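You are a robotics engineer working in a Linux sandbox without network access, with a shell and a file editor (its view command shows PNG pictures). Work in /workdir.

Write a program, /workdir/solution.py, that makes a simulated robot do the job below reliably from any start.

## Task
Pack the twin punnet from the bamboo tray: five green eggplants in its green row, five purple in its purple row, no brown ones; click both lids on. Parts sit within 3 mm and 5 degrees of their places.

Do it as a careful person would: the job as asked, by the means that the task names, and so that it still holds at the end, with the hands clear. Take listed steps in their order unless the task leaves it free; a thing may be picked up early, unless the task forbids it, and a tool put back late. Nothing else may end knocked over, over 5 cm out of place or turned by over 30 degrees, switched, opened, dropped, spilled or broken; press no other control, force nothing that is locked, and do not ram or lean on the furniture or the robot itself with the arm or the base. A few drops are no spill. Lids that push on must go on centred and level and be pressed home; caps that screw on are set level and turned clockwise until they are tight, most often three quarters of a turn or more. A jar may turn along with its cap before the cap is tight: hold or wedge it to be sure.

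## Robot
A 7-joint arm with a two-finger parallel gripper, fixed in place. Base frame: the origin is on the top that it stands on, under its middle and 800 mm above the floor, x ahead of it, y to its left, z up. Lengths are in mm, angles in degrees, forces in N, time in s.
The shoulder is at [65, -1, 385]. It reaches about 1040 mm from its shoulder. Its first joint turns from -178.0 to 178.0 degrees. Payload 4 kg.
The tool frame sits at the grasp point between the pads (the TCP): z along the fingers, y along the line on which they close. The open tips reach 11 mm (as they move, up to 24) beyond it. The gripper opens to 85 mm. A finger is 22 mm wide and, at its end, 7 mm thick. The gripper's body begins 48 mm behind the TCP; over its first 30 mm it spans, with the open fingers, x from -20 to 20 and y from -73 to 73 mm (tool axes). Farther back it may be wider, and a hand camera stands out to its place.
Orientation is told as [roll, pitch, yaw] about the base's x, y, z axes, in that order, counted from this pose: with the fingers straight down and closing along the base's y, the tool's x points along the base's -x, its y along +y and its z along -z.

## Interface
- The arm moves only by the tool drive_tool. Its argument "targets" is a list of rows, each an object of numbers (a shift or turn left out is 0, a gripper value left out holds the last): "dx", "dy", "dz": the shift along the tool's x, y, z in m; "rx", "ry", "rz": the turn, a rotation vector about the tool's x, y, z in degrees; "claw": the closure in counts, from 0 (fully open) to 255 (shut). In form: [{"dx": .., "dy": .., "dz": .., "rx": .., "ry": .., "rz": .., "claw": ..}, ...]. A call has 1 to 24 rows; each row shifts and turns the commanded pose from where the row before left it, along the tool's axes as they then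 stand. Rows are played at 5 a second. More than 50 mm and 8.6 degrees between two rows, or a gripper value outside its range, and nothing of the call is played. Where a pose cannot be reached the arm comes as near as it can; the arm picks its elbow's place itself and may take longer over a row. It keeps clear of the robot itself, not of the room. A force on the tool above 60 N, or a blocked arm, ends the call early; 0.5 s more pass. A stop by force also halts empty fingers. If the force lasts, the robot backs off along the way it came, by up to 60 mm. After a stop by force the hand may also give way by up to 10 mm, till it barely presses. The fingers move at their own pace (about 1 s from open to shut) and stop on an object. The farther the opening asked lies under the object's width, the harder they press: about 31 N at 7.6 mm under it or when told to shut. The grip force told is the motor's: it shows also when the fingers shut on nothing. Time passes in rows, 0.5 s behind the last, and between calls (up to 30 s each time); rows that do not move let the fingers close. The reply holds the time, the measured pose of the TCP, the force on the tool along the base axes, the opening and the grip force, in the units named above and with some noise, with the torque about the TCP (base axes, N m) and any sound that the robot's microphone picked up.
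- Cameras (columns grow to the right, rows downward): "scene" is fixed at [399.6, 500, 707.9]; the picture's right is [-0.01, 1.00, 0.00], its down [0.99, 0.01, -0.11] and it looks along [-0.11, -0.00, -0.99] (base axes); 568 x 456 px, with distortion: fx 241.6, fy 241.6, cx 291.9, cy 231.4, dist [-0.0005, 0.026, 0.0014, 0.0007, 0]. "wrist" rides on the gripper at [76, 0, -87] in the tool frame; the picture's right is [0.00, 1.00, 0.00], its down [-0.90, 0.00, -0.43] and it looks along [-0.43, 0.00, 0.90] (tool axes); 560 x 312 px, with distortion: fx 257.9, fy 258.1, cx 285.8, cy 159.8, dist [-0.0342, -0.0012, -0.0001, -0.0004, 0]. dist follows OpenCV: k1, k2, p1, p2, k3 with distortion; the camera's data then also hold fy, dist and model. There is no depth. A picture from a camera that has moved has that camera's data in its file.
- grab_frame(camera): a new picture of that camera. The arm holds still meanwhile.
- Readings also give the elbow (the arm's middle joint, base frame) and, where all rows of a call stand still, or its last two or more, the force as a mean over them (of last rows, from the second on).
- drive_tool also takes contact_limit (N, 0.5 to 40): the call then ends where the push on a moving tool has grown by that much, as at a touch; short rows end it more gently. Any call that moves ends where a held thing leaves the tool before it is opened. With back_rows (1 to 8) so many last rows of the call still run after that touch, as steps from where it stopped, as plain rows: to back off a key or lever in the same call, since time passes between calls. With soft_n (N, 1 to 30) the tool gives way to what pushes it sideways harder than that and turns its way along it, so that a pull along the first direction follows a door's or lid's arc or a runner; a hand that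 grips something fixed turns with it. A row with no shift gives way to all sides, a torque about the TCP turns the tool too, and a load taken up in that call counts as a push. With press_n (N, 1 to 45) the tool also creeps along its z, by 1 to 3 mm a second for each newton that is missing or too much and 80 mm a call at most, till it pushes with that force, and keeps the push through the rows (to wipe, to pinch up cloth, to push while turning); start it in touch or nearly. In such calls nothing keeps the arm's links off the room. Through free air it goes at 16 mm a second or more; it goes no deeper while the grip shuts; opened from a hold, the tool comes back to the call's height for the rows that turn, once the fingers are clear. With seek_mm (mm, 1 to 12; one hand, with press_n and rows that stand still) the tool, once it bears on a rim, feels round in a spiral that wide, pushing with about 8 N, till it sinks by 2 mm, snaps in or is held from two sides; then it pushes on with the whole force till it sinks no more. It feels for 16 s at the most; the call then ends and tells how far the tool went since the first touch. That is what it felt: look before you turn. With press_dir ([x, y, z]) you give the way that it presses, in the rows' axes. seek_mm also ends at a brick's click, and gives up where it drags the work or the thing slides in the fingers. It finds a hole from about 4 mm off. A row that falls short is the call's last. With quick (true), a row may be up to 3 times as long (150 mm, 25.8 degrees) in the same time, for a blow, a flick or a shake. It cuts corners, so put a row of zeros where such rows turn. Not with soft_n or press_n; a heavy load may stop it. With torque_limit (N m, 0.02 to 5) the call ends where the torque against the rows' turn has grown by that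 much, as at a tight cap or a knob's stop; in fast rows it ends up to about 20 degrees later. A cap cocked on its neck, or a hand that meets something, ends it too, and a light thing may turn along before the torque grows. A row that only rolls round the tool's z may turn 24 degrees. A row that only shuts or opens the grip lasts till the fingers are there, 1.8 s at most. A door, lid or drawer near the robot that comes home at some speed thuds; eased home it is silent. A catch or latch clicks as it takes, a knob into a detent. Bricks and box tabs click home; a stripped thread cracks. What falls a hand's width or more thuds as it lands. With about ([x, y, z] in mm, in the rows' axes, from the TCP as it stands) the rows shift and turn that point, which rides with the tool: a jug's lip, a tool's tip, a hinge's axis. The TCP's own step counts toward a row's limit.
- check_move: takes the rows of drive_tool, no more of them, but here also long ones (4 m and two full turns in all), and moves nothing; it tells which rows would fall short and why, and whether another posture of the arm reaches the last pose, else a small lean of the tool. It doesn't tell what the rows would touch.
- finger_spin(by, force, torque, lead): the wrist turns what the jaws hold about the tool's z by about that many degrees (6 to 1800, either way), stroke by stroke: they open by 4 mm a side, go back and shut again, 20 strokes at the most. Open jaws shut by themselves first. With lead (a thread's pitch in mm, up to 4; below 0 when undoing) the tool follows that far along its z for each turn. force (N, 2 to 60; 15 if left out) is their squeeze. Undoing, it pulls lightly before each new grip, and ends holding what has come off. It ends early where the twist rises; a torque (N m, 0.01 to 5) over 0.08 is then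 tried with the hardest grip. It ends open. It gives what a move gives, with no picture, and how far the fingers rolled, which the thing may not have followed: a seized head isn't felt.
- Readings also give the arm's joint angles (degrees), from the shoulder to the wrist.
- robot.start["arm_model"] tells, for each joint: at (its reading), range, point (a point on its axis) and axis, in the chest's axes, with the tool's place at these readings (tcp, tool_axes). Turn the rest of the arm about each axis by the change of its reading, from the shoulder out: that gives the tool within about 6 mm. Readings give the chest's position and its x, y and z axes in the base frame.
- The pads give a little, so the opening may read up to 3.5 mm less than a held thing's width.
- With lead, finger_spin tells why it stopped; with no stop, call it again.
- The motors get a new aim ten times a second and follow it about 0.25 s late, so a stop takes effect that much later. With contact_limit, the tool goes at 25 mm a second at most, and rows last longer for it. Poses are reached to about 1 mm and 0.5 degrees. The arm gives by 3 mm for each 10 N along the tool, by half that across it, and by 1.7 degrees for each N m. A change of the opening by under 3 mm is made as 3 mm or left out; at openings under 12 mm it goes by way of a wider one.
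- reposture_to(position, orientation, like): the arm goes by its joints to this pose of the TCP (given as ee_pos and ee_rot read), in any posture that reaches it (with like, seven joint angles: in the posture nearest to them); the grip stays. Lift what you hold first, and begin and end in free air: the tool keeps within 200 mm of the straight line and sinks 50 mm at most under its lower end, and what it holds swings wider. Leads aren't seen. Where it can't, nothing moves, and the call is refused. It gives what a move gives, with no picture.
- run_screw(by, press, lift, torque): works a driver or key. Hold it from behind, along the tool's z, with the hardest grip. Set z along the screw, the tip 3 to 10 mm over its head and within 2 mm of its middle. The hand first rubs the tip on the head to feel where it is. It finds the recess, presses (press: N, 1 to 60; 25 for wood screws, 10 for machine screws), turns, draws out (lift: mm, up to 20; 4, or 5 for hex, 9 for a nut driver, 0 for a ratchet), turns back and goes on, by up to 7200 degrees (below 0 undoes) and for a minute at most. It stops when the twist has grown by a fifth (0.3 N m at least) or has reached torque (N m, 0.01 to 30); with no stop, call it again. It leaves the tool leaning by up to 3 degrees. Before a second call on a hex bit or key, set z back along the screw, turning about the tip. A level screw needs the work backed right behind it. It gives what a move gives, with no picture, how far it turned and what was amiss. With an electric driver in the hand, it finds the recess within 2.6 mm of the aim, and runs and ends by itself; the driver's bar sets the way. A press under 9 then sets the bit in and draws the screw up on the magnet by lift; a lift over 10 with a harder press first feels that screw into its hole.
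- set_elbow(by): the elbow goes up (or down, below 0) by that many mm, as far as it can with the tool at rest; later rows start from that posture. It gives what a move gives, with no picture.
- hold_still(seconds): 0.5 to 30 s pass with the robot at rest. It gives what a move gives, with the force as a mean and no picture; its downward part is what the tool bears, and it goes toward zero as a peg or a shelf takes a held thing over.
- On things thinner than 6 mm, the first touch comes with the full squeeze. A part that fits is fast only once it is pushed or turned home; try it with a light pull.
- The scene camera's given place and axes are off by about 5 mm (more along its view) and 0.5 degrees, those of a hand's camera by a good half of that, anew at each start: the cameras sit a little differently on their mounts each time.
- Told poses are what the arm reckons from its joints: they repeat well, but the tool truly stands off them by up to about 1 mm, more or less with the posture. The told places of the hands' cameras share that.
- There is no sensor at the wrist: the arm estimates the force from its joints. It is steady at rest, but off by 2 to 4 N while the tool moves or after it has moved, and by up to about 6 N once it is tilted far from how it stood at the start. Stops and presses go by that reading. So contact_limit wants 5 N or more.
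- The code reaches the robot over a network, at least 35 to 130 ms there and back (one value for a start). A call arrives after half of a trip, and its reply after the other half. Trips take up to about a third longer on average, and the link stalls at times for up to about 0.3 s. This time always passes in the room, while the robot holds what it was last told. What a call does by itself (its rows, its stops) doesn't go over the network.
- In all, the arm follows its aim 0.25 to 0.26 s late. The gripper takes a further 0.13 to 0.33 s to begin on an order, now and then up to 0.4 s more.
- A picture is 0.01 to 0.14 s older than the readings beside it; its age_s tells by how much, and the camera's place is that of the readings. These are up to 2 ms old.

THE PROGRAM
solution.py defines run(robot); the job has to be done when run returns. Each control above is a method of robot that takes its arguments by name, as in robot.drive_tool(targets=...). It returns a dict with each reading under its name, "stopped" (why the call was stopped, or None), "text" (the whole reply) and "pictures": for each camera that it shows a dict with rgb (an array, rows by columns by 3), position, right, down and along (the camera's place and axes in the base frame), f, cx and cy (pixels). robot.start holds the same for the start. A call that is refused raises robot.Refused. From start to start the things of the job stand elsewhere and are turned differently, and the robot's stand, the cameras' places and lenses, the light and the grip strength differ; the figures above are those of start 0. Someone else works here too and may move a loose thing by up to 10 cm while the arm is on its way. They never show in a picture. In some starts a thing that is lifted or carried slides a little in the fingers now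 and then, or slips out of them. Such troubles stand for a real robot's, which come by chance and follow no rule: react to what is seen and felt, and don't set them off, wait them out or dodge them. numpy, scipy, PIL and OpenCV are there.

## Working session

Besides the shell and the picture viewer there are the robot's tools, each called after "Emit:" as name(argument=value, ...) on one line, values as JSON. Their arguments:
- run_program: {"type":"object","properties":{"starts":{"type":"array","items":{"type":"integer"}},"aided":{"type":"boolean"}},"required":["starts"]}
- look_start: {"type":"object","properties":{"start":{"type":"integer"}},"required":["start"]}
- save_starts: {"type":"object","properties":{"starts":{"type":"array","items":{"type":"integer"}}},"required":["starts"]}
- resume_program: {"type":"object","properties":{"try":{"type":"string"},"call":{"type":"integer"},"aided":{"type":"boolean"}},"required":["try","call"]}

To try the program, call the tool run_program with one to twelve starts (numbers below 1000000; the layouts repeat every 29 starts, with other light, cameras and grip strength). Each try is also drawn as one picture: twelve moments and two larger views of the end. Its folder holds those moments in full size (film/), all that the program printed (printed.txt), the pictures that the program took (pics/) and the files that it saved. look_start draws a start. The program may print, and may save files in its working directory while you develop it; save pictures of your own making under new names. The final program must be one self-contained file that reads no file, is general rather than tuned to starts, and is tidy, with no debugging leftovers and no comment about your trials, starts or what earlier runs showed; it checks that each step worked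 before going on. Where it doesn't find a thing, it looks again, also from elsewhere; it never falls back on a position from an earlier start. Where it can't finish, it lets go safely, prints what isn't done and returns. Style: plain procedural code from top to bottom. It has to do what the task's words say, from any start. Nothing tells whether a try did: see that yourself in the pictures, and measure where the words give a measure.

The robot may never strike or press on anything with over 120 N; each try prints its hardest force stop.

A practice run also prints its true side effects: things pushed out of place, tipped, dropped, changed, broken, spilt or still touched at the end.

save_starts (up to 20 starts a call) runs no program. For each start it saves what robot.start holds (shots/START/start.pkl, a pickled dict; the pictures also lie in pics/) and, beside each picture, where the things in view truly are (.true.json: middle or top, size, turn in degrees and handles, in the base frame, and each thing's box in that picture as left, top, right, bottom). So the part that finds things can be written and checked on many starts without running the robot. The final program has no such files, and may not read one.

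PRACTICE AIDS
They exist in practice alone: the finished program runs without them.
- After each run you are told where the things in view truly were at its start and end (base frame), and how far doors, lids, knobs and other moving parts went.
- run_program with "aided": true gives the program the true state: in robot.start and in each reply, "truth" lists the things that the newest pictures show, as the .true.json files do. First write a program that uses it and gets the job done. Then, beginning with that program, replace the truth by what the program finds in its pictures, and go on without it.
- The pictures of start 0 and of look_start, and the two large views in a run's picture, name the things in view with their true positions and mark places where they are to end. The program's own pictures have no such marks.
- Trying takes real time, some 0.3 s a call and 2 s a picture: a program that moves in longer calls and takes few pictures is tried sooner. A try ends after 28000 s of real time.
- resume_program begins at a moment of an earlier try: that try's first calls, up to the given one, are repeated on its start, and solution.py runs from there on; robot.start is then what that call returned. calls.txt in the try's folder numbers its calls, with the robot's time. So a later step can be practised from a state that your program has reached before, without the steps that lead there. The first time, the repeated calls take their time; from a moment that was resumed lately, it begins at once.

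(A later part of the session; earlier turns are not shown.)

View /workdir/dev/a.png

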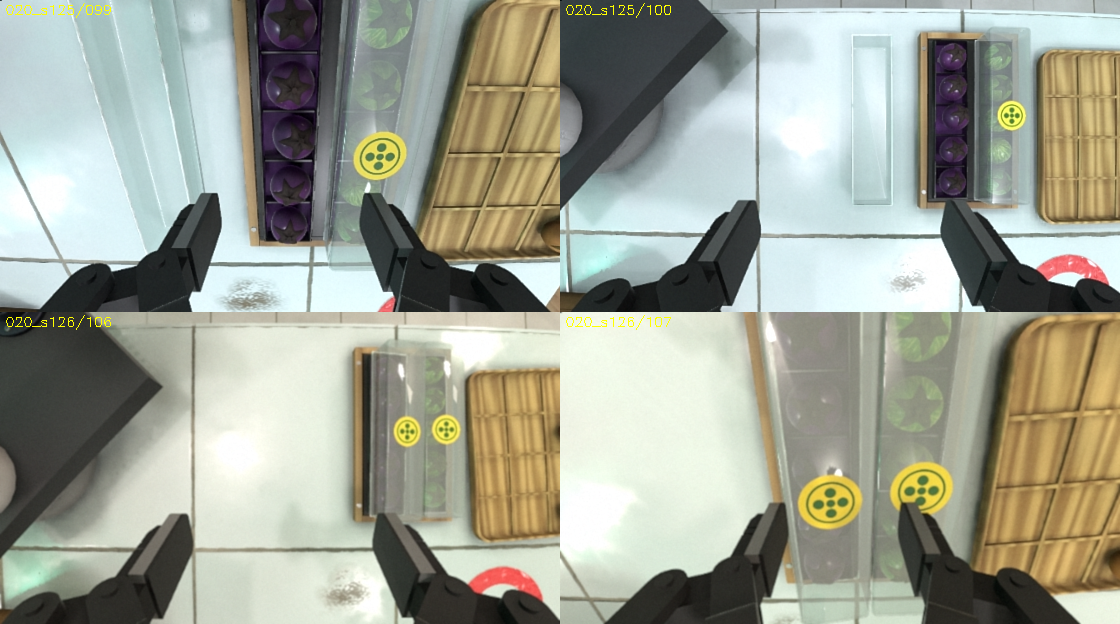

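```bash
cd /workdir; cat dev/build.sh; cat dev/tail.py; wc -l dev/p1.py dev/p2.py; cat dev/p2.py
```

```text
cd /workdir
if [ "$1" = final ]; then cat dev/p1.py dev/p2.py | grep -v '#DEV' > solution.py; else cat dev/p1.py dev/p2.py dev/tail.py > solution.py; fi
python3 -c "import ast;ast.parse(open('solution.py').read())"; python3 -m pyflakes solution.py 2>/dev/null; wc -l solution.py


import pickle
np.set_printoptions(suppress=True, precision=1, linewidth=200)
DEV = SimpleNamespace(n=0, truth=None, arm=None, file=None)
def log(*a):
    a = [(" ".join(map(str, x)) if isinstance(x, tuple) and len(x) == 2 and isinstance(x[0], np.ndarray) else x) for x in a]
    DEV.file.write(" ".join(f"{x:.2f}" if isinstance(x, float) else str(x) for x in a) + "\n"); DEV.file.flush()
def keep(arm, picture):
    DEV.arm = arm
    pickle.dump(dict(picture=picture, ee=(arm.place, arm.axes), width=arm.width, mount=arm.mount, punnet=arm.punnet, truth=DEV.truth), open(f"{DEV.n:03d}.pkl", "wb"))
    near = ""
    if DEV.truth is not None and arm.punnet is not None and arm.place[2] < 140:
        T = DEV.truth["things"] if isinstance(DEV.truth, dict) else DEV.truth
        near = [(t["name"][-3:], t["centre"], t["yaw"], t["tilt"]) for t in T if t["name"] != "twin punnet" and apart(t["centre"], arm.place) < 20]
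    log("  pic", DEV.n, "call", DEV.calls, near); DEV.n += 1
FAULTS = dict(egg=1, lid=1)
def inject(rows):
    """Development only: open the jaws for a moment in mid carry, to practise the recovery."""
    arm = DEV.arm
    if arm is None or arm.grip < 1.5 or len(rows) < 4 or arm.place[2] < 95: return rows
    if np.hypot(rows[0].get("dx", 0), rows[0].get("dy", 0)) < 0.008: return rows
    kind = "egg" if arm.width < 42 else "lid"
    DEV.seen[kind] += 1
    if DEV.seen[kind] not in DEV.plan[kind]: return rows
    i = int(DEV.rng.integers(0, len(rows) - 2)) if kind == 'egg' else int(DEV.rng.integers(max(0, len(rows) - 5), len(rows) - 1))
    log("!! injected", kind, i, len(rows))
    rows = [dict(r) for r in rows]
    rows[i]["claw"] = claw_for(40 if kind == "egg" else 56)
    return rows + [{}, {}, {"claw": claw_for(EGG_GRIP if kind == "egg" else LID_GRIP)}]
class Spy:
    def __init__(s, r): s.r = r; s.start = r.start; s.Refused = r.Refused; DEV.calls = 0
    def __getattr__(s, name):
        def f(**k):
            DEV.calls += 1
            if name == "drive_tool": k["targets"] = inject(k["targets"])
            out = getattr(s.r, name)(**k)
            if name == "grab_frame": DEV.truth = out.get("truth")
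            for l in out.get("text", "").splitlines():
                if l.startswith("heard"): log("  ##", l)
            return out
        return f
real_run = run
def run(robot):
    DEV.file = open("log.txt", "w")
    DEV.rng = np.random.default_rng(int(np.asarray(robot.start["pictures"]["scene"]["rgb"], np.int64).sum()))
    DEV.seen = dict(egg=0, lid=0)
    DEV.plan = dict(egg=list(DEV.rng.choice(np.arange(1, 11), FAULTS["egg"], replace=False)), lid=list(DEV.rng.choice([1, 2], FAULTS["lid"], replace=False)))
    real_run(Spy(robot))
  455 dev/p1.py
  601 dev/p2.py
 1056 total


# ---------------------------------------------------------------- moving

def tool_axes(yaw, lean=0.0):
    """Fingers down at yaw; a lean swings them toward the camera's side and lifts the camera."""
    return turn("z", yaw) @ FINGERS_DOWN @ turn("y", lean)


def turn_between(before, after):
    return Rotation.from_matrix(before.T @ after).as_rotvec(degrees=True)


def in_reach(place, axes):
    return WRIST_NEAREST < np.linalg.norm(place - WRIST_LENGTH * axes[:, 2] - SHOULDER) < WRIST_FARTHEST


def stand_clearance(place, axes):
    hull = place + HAND_HULL @ axes.T
    return np.linalg.norm(hull - np.clip(hull, *STAND_PLATE), axis=1).min()


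def take_note(arm, reply):
    arm.place = np.array(reply["ee_pos"], float)
    arm.axes = turn("xyz", reply["ee_rot"]) @ FINGERS_DOWN
    arm.width, arm.grip, arm.stopped = reply["width"], reply["grip_force"], reply.get("stopped")
    arm.force = np.array(reply["ft_force"])  #DEV
    arm.clicks += sum(any(sound in line for sound in ("snap", "click"))
                      for line in reply.get("text", "").splitlines() if line.startswith("heard"))


def drive(arm, rows, **options):
    for first in range(0, len(rows), 24):
        take_note(arm, arm.robot.drive_tool(targets=rows[first:first + 24], **options))
        if arm.stopped:
            break


def claw_for(opening):
    return int(round(np.interp(opening, [0, 18, 32, 41.9, 52.4, 68.4, 85], [255, 200, 160, 130, 100, 50, 0])))


def set_fingers(arm, opening):
    drive(arm, [{"claw": claw_for(opening)}] * 2)


def yaw_and_tilt(place, axes):
    """Axes as a yaw, counted within the wrist's half turn to either side, and a tilt."""
    swing = Rotation.align_vectors([axes[:, 2]], [-UP])[0].as_matrix()
    level = swing.T @ axes
    yaw = np.degrees(np.arctan2(-level[1, 0], -level[0, 0]))
    untwisted = bearing(place) - 180
    return np.r_[untwisted + wrap(yaw - untwisted), turn_between(level, axes)]


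def way_between(start, end, step):
    """Poses (place, axes) along a straight way, at most step mm and a row's turn apart."""
    first, last = yaw_and_tilt(*start), yaw_and_tilt(*end)
    count = int(np.ceil(max(np.linalg.norm(end[0] - start[0]) / step, np.linalg.norm(last - first) / 7.5, 1)))
    return [(place, tool_axes(angles[0]) @ spin(angles[1:]))
            for place, angles in zip(np.linspace(start[0], end[0], count + 1), np.linspace(first, last, count + 1))]


def rows_to(arm, place, axes, step):
    way = way_between((arm.aim, arm.aim_axes), (place, axes), step)
    return [dict(zip(("dx", "dy", "dz", "rx", "ry", "rz"),
                     np.r_[(there - here) @ before / 1000, turn_between(before, after)].tolist()))
            for (here, before), (there, after) in zip(way, way[1:])]


def move(arm, place, axes, step=40.0, opening=None, **options):
    """Go straight through free air; tells whether the tool arrived."""
    for _ in range(3):
        rows = rows_to(arm, place, axes, step) + [{}]
        if opening is not None:
            rows[0]["claw"] = claw_for(opening)
        drive(arm, rows, **options)
        miss, twist = arm.place - place, turn_between(axes, arm.axes)
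        log("  move", place, miss, twist, arm.width, arm.force, arm.stopped)  #DEV
        if not arm.stopped and np.linalg.norm(miss) < 1.5 and np.linalg.norm(twist) < 1.2:
            arm.aim, arm.aim_axes = place + 0.3 * miss, axes @ spin(0.25 * twist)
            return True
        arm.aim, arm.aim_axes = arm.place, arm.axes
        if arm.stopped and "left the tool" not in arm.stopped:
            break
    return False


def rise(arm, z, step=20.0):
    return arm.place[2] > z - 1 or move(arm, at_height(arm.aim, z), arm.aim_axes, step)


def travel(arm, place, axes, opening):
    """Go to a pose above the things; where the straight way is out of reach, turn over the punnet."""
    rise(arm, 100)
    if not all(in_reach(*pose) for pose in way_between((arm.aim, arm.aim_axes), (place, axes), 20)[1:]):
        for pose in ((arm.aim, arm.aim_axes), (place, axes)):
            move(arm, at_height(arm.punnet, 200), tool_axes(yaw_and_tilt(*pose)[0]))
    return move(arm, place, axes, opening=opening)


def glide(arm, z, limit, step=4.0):
    """Go straight down or up to z, but no farther than a touch of limit N; tells whether it touched."""
    drive(arm, rows_to(arm, at_height(arm.aim, z), arm.aim_axes, step), contact_limit=limit)
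    arm.aim = at_height(arm.aim, arm.place[2] if arm.stopped else z)
    log("  sink", z, arm.place, arm.width, arm.force, arm.clicks, (arm.stopped or "")[:60])  #DEV
    return bool(arm.stopped)


def swing_to(arm, place, yaw):
    """Go by the joints to a high, upright pose, with the elbow up."""
    twist = wrap(yaw - bearing(place) + 180)
    take_note(arm, arm.robot.reposture_to(position=place.tolist(), orientation=[0.0, 0.0, float(wrap(yaw))],
                                          like=[float(bearing(place)), 35, 0, 95, 0, 50, float(twist)]))
    arm.aim, arm.aim_axes = arm.place, arm.axes


# ---------------------------------------------------------------- looking

def look(arm):
    picture = arm.robot.grab_frame(camera="wrist")["pictures"]["wrist"]
    picture = dict(picture, position=arm.place + arm.axes @ CAMERA_PLACE)
    keep(arm, picture)  #DEV
    return make_view(picture, arm.mount, fingers_open=arm.width > OPEN - 3)


def view_pose(target, yaw, lean, distance):
    """The pose that shows target just above the picture's middle, clear of the fingers."""
    axes = tool_axes(yaw, lean)
    sight = axes @ turn("y", 8 - CAMERA_SLANT) @ UP
    return target - distance * sight - axes @ CAMERA_PLACE, axes


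def look_at(arm, spot, side, lean, distance):
    """A view of a spot in the punnet's frame, or as near to it as the hand gets when turned by side."""
    for share in (1.0, 0.8, 0.6, 0.4):
        pose = view_pose(placed(arm.punnet, share * np.array(spot)), arm.punnet[2] + side, lean, distance)
        if in_reach(*pose):
            travel(arm, *pose, OPEN)
            break
    return look(arm)


def search_punnet(arm):
    """The punnet's rough pose: from the scene camera, else from a sweep with the hand's."""
    pose, score = spot_punnet(make_view(arm.robot.start["pictures"]["scene"]), SHOULDER, 850)
    if score > 0.6:
        yield pose
    for direction in (90, 45, 0, -45, -90):
        above = placed((*SHOULDER[:2], direction), (420, 0, 400))
        swing_to(arm, above, direction - 180)
        scene = make_view(arm.robot.grab_frame(camera="scene")["pictures"]["scene"])
        for view in (look(arm), scene):
            pose, score = spot_punnet(view, SHOULDER, 850)
            if score > 0.6:
                yield pose


def find_punnet(arm):
    """Measure the punnet from all round, and with it how the hand's camera sits."""
    for rough in search_punnet(arm):
        swing_to(arm, view_pose(at_height(rough, 15), rough[2] - 270, 0, 360)[0], rough[2] - 270)
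        set_fingers(arm, OPEN)
        views = [look(arm)]
        arm.punnet, score = spot_punnet(views[0], rough, 150, 3.0)
        if score < 0.5:
            continue
        for across, side, lean, distance in ((0, -270, 0, 230), (0, -180, 0, 330), (0, -180, 0, 210),
                                             (0, -90, 0, 230), (-170, -90, 25, 380), (0, -90, 25, 280),
                                             (200, -90, 25, 360)):
            views.append(look_at(arm, (across, 0, 15), side, lean, distance))
        for shift in ((0, 0, 0), (5, 0, 0), (-5, 0, 0), (0, 5, 0), (0, -5, 0)):
            punnet, mount, support = fit_frame(views, arm.punnet + shift)
            log("punnet", punnet, mount, support)  #DEV
            if support > 82:
                arm.punnet, arm.mount = punnet, mount
                return
    raise RuntimeError("the punnet was not found")


def over_punnet(arm, point):
    return bool(np.all(np.abs(relative(arm.punnet, point)[:2]) < FRAME_OUTER))


# ---------------------------------------------------------------- eggplants

def cell_middle(arm, colour, index):
    return placed(arm.punnet, (colour * ROW_OFFSET, (index - 2) * CELL_PITCH, EGG_IN_CELL))


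def survey_eggs(arm, colours):
    """The eggplants of these colours that are not in their row, as (colour, middle)."""
    for spot, side, lean, distance in (((200, 0, 0), -90, 25, 360), ((0, 0, 0), -90, 25, 330),
                                       ((150, 0, 0), -180, 10, 420), ((100, 0, 0), -270, 15, 440),
                                       ((-100, 0, 0), -90, 25, 440), ((0, -150, 0), -90, 25, 460)):
        view = look_at(arm, spot, side, lean, distance)
        eggs = []
        for colour in colours:
            for ray in spot_eggs(view, placed(arm.punnet, (50, 0, 0)), 400, colour):
                middle = on_level(view.place, ray, EGG_ON_PUNNET)
                if not over_punnet(arm, middle):
                    eggs.append((colour, on_level(view.place, ray, EGG_ON_TRAY)))
                elif abs(relative(arm.punnet, middle)[0] - colour * ROW_OFFSET) > 15:
                    eggs.append((colour, middle))
        log("survey", [(c, relative(arm.punnet, p)[:2].round().tolist()) for c, p in eggs])  #DEV
        if eggs:
            return eggs
    raise RuntimeError("no more eggplants of the right colour were found")


def egg_hold(middle, axes):
    """Where the tool holds an eggplant by its equator, with the fingertips just below that."""
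    place = middle - axes @ (np.clip(-28 * axes[2, 0], -6, 6), 0, EGG_IN_HAND)
    lowest = (place + FINGERTIPS @ axes.T)[:, 2].min()
    return place + max(0.0, middle[2] - 3.3 - lowest) * UP


def reaches_egg(middle, axes):
    poses = [(egg_hold(middle, axes) + height * UP, axes) for height in (0, 30, 60)]
    return all(in_reach(*pose) and stand_clearance(*pose) > 10 for pose in poses)


def egg_approach(middle, yaw):
    """The hand's yaw and lean for an eggplant: upright, or leaning as little as will reach."""
    options = [(yaw, 0)] + [(bearing(middle) - side, lean) for side in (180, 0) for lean in range(0, 31, 2)]
    return next((option for option in options if reaches_egg(middle, tool_axes(*option))), None)


def meeting_point(origins, rays):
    """Where rays come closest, and by how much they miss that point."""
    across = [np.eye(3) - np.outer(ray, ray) for ray in rays]
    point = np.linalg.solve(sum(across), sum(a @ origin for a, origin in zip(across, origins)))
    return point, max(np.linalg.norm(a @ (point - origin)) for a, origin in zip(across, origins))


def aim_at_egg(arm, middle, colour, axes):
    """Look at an eggplant from above and from just over the grasp; gives its middle, or None."""
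    place = egg_hold(middle, axes)
    above = at_height(place - 50 * unit(at_height(axes[:, 0], 0)), 102)
    views, rays = [], []
    for hover in (above, place + 32 * UP):
        if not (move(arm, hover, axes) if views else travel(arm, hover, axes, EGG_OPENING)):
            return None
        views.append(look(arm))
        ray, share = outline_egg(views[-1], middle, 7, colour)
        log("aim", share, on_level(views[-1].place, ray, middle[2]))  #DEV
        if share < 0.5:
            return None
        rays.append(ray)
        middle = on_level(views[-1].place, ray, middle[2])
    point, gap = meeting_point([view.place for view in views], rays)
    level = EGG_ON_TRAY if lies_on_bamboo(views[0], middle) else EGG_ON_TABLE
    log("meet", point, gap, level)  #DEV
    if gap > 1.2 or abs(point[2] - middle[2]) > 15:
        return None
    if abs(point[2] - level) > 5:
        return point
    return np.mean([on_level(view.place, ray, level) for view, ray in zip(views, rays)], axis=0)


def holds_egg(arm):
    return 29.8 < arm.width < 46


def righting(stalk, axes):
    """Half of the turn, in the hand's axes, that stands an eggplant up as far as one grip can."""
    if tilt_of(stalk) < 8:
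        return np.zeros(3)
    whole = unit(np.cross(stalk, UP)) * tilt_of(stalk) @ axes
    return np.clip(whole / 2, (-7.5, -22, 0), (7.5, 22, 0))


def shift_egg(arm, middle, taking, cell, giving):
    """Take an eggplant with the hand's axes at taking and set it into the cell with them at giving.

    Tells whether the fingers closed on one.
    """
    place = egg_hold(middle, taking)
    taken = False
    if move(arm, place + 30 * UP, taking, opening=EGG_OPENING) and not glide(arm, place[2], 9, step=5):
        set_fingers(arm, EGG_GRIP)
        taken = holds_egg(arm)
        log("gripped", middle, arm.place, arm.width, arm.grip)  #DEV
        look(arm)  #DEV
        goal = cell - giving @ ((middle - arm.place) @ arm.axes)
        way = [(place + 10 * UP, taking), (goal + 10 * UP, giving)]
        if apart(middle, cell) > 8:
            way[:1] = [(at_height(place, 100), taking), (at_height(goal, 100), giving)]
        for pose in way:
            if not (holds_egg(arm) and move(arm, *pose, step=25)):
                log("!! egg lost")  #DEV
                break
        if holds_egg(arm):
            log("held")  #DEV
            look(arm)  #DEV
            glide(arm, goal[2] - 3, 6, step=3)
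            glide(arm, arm.place[2], 20)
        set_fingers(arm, arm.width + 6)
        set_fingers(arm, EGG_OPENING - 2)
    rise(arm, 85, step=10)
    return taken


def egg_in_cell(arm, cell, colour):
    """Look straight down into a cell; gives its eggplant's middle and stalk, each None if it doesn't show."""
    axes = tool_axes(arm.punnet[2] - 90)
    travel(arm, at_height(cell - 60 * axes[:, 0], 102), axes, EGG_OPENING)
    view = look(arm)
    ray, share = outline_egg(view, cell, 7)
    middle = on_level(view.place, ray, EGG_IN_CELL)
    stalk, match = egg_axis(view, middle, colour)
    log("egg", share, relative((*cell[:2], arm.punnet[2]), middle)[:2], tilt_of(stalk), match)  #DEV
    if share < 0.35 or not has_colour(view, middle, colour):
        return None, None
    return middle, stalk if match > 0.66 else None


def seat_egg(arm, cell, colour):
    """Tell whether an eggplant is in this cell, and set it straight if it is off centre or tipped.

    Where no calyx shows, the fingers feel whether there is one.
    """
    upright = tool_axes(arm.punnet[2] - 90)
    for rounds_left in range(5, -1, -1):
        middle, stalk = egg_in_cell(arm, cell, colour)
        if stalk is None:
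            return middle is not None and shift_egg(arm, middle, upright, cell, upright)
        if (apart(middle, cell) < 2.4 and tilt_of(stalk) < 9.5) or not rounds_left:
            return True
        half = righting(stalk, upright)
        shift_egg(arm, middle, upright @ spin(-half), cell, upright @ spin(half))


def fetch_egg(arm, colour, middle, yaw, cell):
    """One go at bringing an eggplant to a cell; tells whether it was taken up."""
    approach = egg_approach(middle, yaw)
    if approach is None:
        return False
    taking, giving = tool_axes(*approach), tool_axes(arm.punnet[2] - 90, approach[1])
    middle = aim_at_egg(arm, middle, colour, taking)
    return middle is not None and shift_egg(arm, middle, taking, cell, giving)


def check_row(arm, colour):
    """Look into a row's cells, set straight what stands in them, and note which are empty."""
    arm.empty[colour] = [index for index in range(5) if not seat_egg(arm, cell_middle(arm, colour, index), colour)]
    log("row", colour, arm.empty[colour])  #DEV


def fill_rows(arm):
    eggs, failures = [], 0
    while any(arm.empty.values()):
        if failures > 11:
            raise RuntimeError("an eggplant could not be brought to its cell")
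        eggs = [egg for egg in eggs if arm.empty[egg[0]]]
        eggs = eggs or survey_eggs(arm, [colour for colour, cells in arm.empty.items() if cells])
        colour, middle = eggs.pop(int(np.argmin([relative(arm.punnet, egg[1])[0] for egg in eggs])))
        cell = cell_middle(arm, colour, arm.empty[colour][0])
        log("== egg", colour, middle, "to", cell)  #DEV
        taken = fetch_egg(arm, colour, middle, arm.punnet[2] - 90 - 45 * (failures % 4), cell)
        if taken and seat_egg(arm, cell, colour):
            arm.empty[colour].pop(0)
            failures = 0
        else:
            log("!! egg failed")  #DEV
            eggs, failures = [], failures + 1
            if taken:
                check_row(arm, colour)


# ---------------------------------------------------------------- lids

def seat_of(arm, colour):
    """Where the sticker of this row's lid is when that lid is home."""
    return placed(arm.punnet, (colour * ROW_OFFSET, 0, LID_SEATED_TOP))


def survey_lids(arm):
    """The next loose lid, as its sticker's middle and its axes: one on the punnet, else the outermost."""
    closed = [seat_of(arm, colour) for colour in COLOUR_NAME if colour not in arm.open_rows]
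    for spot, side, lean, distance in (((-170, 0, 0), -90, 25, 380), ((-170, 0, 0), -180, 0, 400),
                                       ((-170, 0, 0), -270, 25, 380), ((-100, -120, 0), -90, 25, 460),
                                       ((100, 0, 0), -90, 25, 460)):
        view = look_at(arm, spot, side, lean, distance)
        stickers = [(middle, yaw) for middle, yaw in spot_stickers(view)
                    if all(apart(middle, seat) > 12 for seat in closed)]
        log("stickers", [relative(arm.punnet, s[0]).round().tolist() for s in stickers])  #DEV
        if stickers:
            middle, yaw = max(stickers, key=lambda sticker: apart(sticker[0], SHOULDER))
            if middle[2] < LID_HEIGHT + 5:
                middle = on_level(view.place, unit(middle - view.place), LID_HEIGHT)
            yaw = max((yaw, yaw + 90), key=lambda across: wall_evidence(view, middle, across))
            return middle, turn("z", arm.punnet[2] + wrap(yaw - arm.punnet[2], 180))
    raise RuntimeError("no lid was found")


def lid_grasp(middle, axes, side, lean, shift):
    """The pose that takes a lid across, shift mm from its middle, with the fingertips on its walls."""
    tool = axes @ tool_axes(side, lean)
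    return middle + axes @ (0, shift, -LID_GRIP_DEPTH) - 20 * tool[:, 2], tool


def plan_lid_grasp(middle, axes, parking, failed):
    """The plainest grasp that is in reach, clear of the stand and has not failed, as (side, lean, shift)."""
    def awkwardness(option):
        side, lean, shift = option
        twist = wrap(np.degrees(np.arctan2(axes[1, 0], axes[0, 0])) + side - bearing(middle) + 180)
        failures = sum(grasp == option and apart(where, middle) < 10 for where, grasp in failed)
        return lean + abs(shift) / 2 + 8 * (side != -90) + max(0, abs(twist) - 125) + 15 * failures

    options = [(side, lean, shift) for side in (-90, -270) for lean in range(0, 51, 5)
               for shift in (0, 25, -25, 50, -50, 75, -75) if middle[2] < LID_HEIGHT + 5 or lean == shift == 0]
    for option in sorted(options, key=awkwardness):
        place, tool = lid_grasp(middle, axes, *option)
        way = way_between((place + 110 * UP, tool), (place, tool), 20)
        if option[1:] != (0, 0):
            way += way_between((place, tool), lid_grasp(*parking, *option), 20)
        if all(in_reach(*pose) and stand_clearance(*pose) > 12 for pose in way):
            return option
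    raise RuntimeError("a lid lies out of reach")


def in_picture(view, point):
    return bool(np.all(np.abs(project(view, point) - view.lens[:2, 2]) < view.lens[:2, 2] - 35))


def measure_lid(arm, middle, axes):
    """A lid's exact pose, seen from over its grasp and, unless it lies flat on the table, from above."""
    views = [look(arm)]
    if not in_picture(views[0], middle):
        return middle, axes
    lid = sticker_near(views, middle, axes, [0, 1, 2, 3, 4, 5])
    if lid is None:
        return None
    log("lid rough", lid[0] - middle, turn_between(axes, lid[1]))  #DEV
    if lid[0][2] < LID_HEIGHT + 4 and tilt_of(lid[1][:, 2]) < 4:
        return sticker_near(views, on_level(views[0].place, unit(lid[0] - views[0].place), LID_HEIGHT), axes, [0, 1, 5])
    move(arm, arm.place + 25 * UP - 60 * arm.axes[:, 0], arm.axes)
    return sticker_near(views + [look(arm)], *lid, [0, 1, 2, 3, 4, 5])


def grip_lid(arm):
    """Close softly on the springy lid; tells whether the grip has come to rest on it."""
    drive(arm, [{"claw": claw_for(LID_TOUCH)}, {}, {}, {}])
    set_fingers(arm, LID_GRIP)
    widths = [arm.width]
    for _ in range(10):
        drive(arm, [{}])
        widths.append(arm.width)
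        if len(widths) > 2 and np.ptp(widths[-3:]) < 0.5 and arm.grip > 1.2:
            log("lid gripped", arm.place, widths, arm.grip)  #DEV
            return True
    log("!! lid grip", widths, arm.grip)  #DEV
    return False


def take_lid(arm, middle, axes, grasp, opening):
    """Measure the lid and grip it; gives its pose, or None if that failed."""
    place, tool = lid_grasp(middle, axes, *grasp)
    if not (travel(arm, place + 110 * UP, tool, opening) and move(arm, place + 45 * UP, tool, step=25)):
        return None
    lid = measure_lid(arm, middle, axes)
    if lid is None or tilt_of(lid[1][:, 2]) > 40:
        return None
    log("lid seen", lid[0] - middle, turn_between(axes, lid[1]))  #DEV
    place, tool = lid_grasp(*lid, *grasp)
    if not move(arm, place + 25 * UP, tool, step=15):
        return None
    if glide(arm, place[2], 9, step=3):
        if arm.place[2] > place[2] + LID_GRIP_DEPTH - 3:
            return None
        glide(arm, arm.place[2] + 0.5, 20)
    if not grip_lid(arm):
        return None
    view = look(arm)
    if in_picture(view, lid[0]) and sticker_near([view], *lid, [0, 1, 5], arm.width / LID_WIDTH) is None:
        return None
    return lid


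def park_lid(arm, parking, grasp):
    """Slide the gripped lid just over the table to where the hand can take it upright."""
    place, tool = lid_grasp(*parking, *grasp)
    rise(arm, arm.place[2] + 4)
    move(arm, place + 4 * UP, tool, step=5, contact_limit=8)
    glide(arm, place[2], 8)


def let_go_of_lid(arm, opening):
    set_fingers(arm, opening)
    rise(arm, 125, step=8)


def level_lid(view, middle, axes, squash=1.0):
    """A lid near this pose; a pitch too slight to be told from one view is taken as none."""
    lid = sticker_near([view], middle, axes, [0, 1, 2, 3, 5], squash)
    if lid and abs(turn_between(axes, lid[1])[0]) < 1.8:
        lid = sticker_near([view], middle, axes, [0, 1, 2, 5], squash)
    return lid


def carry_lid(arm, middle, axes, seat):
    """Carry the gripped lid over its row, centre and level it there, and lower it onto the collar."""
    between_pads = np.array([1.0, 0.0, 1.0])
    in_hand, turned = (middle - arm.place) @ arm.axes * between_pads, arm.axes.T @ axes
    level = turn("z", arm.punnet[2])
    on_row = np.linalg.norm(middle - seat) < 14 and np.linalg.norm(turn_between(level, axes)) < 5
    rise(arm, arm.place[2] + 10 if on_row else max(122, arm.place[2] + 50), step=18)
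    for height in (16,) if on_row else (50, 22):
        for _ in range(3):
            tool = level @ turned.T
            move(arm, seat + height * UP - tool @ in_hand, tool, step=30)
            expected = arm.place + arm.axes @ in_hand, arm.axes @ turned
            lid = level_lid(look(arm), *expected, arm.width / LID_WIDTH)
            if lid is None or np.linalg.norm(lid[0] - expected[0]) > 12:
                log("!! lid lost")  #DEV
                return
            log("lid held", height, (lid[0] - seat) @ level, turn_between(level, lid[1]), arm.width, arm.grip)  #DEV
            seen = (lid[0] - arm.place) @ arm.axes * between_pads
            if np.linalg.norm(seen - in_hand) < 1.5 and np.abs(turn_between(expected[1], lid[1])).max() < 1.5:
                break
            in_hand, turned = seen, arm.axes.T @ lid[1]
    glide(arm, max((seat - tool @ in_hand)[2] + 2, seat[2] + 16), 7, step=2)
    look(arm)  #DEV
    glide(arm, arm.place[2], 20)


def lid_on_row(arm, seat):
    """Tells whether a lid sits centred and level on this row."""
    level = turn("z", arm.punnet[2])
    move(arm, seat + 75 * UP, tool_axes(arm.punnet[2] - 90), opening=68)
    lid = level_lid(look(arm), seat, level)
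    log("lid on row", lid and ((lid[0] - seat) @ level, turn_between(level, lid[1])))  #DEV
    return bool(lid and np.linalg.norm(lid[0] - seat) < 4 and np.linalg.norm(turn_between(level, lid[1])) < 3)


def press_lid(arm, seat):
    """Press on the lid's top with the fingertips until it clicks; tells whether it did."""
    clicks = arm.clicks
    for limit in (20, 28, 36):
        move(arm, seat + (TIP_REACH + 10) * UP, tool_axes(arm.punnet[2] - 90), step=20, opening=20)
        glide(arm, seat[2] + TIP_REACH - 14, limit, step=2)
        if arm.clicks > clicks or arm.place[2] > seat[2] + TIP_REACH + 4.5:
            break
    rise(arm, 100)
    return arm.clicks > clicks


def close_row(arm, colour):
    seat = seat_of(arm, colour)
    parking = placed(arm.punnet, (-106, -30, LID_HEIGHT)), turn("z", arm.punnet[2])
    failed = []
    for _ in range(12):
        middle, axes = survey_lids(arm)
        grasp = plan_lid_grasp(middle, axes, parking, failed)
        opening = LID_TIGHT_OPENING if over_punnet(arm, middle) or len(failed) % 3 == 2 else LID_OPENING
        log("== lid", colour, middle, grasp)  #DEV
        lid = take_lid(arm, middle, axes, grasp, opening)
        if lid is None:
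            failed.append((middle, grasp))
            let_go_of_lid(arm, opening)
        elif grasp[1:] != (0, 0):
            failed = []
            park_lid(arm, parking, grasp)
            let_go_of_lid(arm, opening)
        else:
            carry_lid(arm, *lid, seat)
            let_go_of_lid(arm, LID_TIGHT_OPENING)
            if lid_on_row(arm, seat) and press_lid(arm, seat) and lid_on_row(arm, seat):
                arm.open_rows.remove(colour)
                return
    raise RuntimeError("a lid could not be put on")


# ---------------------------------------------------------------- the job

def run(robot):
    arm = SimpleNamespace(robot=robot, mount=np.zeros(6), punnet=None, clicks=0,
                          empty={GREEN: list(range(5)), PURPLE: list(range(5))}, open_rows=[GREEN, PURPLE])
    take_note(arm, robot.start)
    arm.aim, arm.aim_axes = arm.place, arm.axes
    try:
        find_punnet(arm)
        fill_rows(arm)
        check_row(arm, PURPLE)
        check_row(arm, GREEN)
        fill_rows(arm)
        close_row(arm, GREEN)
        close_row(arm, PURPLE)
    except (RuntimeError, ValueError, robot.Refused) as trouble:
        print("Stopped:", trouble)
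        if arm.grip > 1.5:
            glide(arm, 35, 7)
            set_fingers(arm, arm.width + 8)
    rise(arm, 200)
    look(arm)  #DEV
    for colour, name in COLOUR_NAME.items():
        if arm.empty[colour]:
            print(f"Not done: the {name} row lacks {len(arm.empty[colour])} of its eggplants.")
        if colour in arm.open_rows:
            print(f"Not done: the {name} row's lid is not clicked on.")
```

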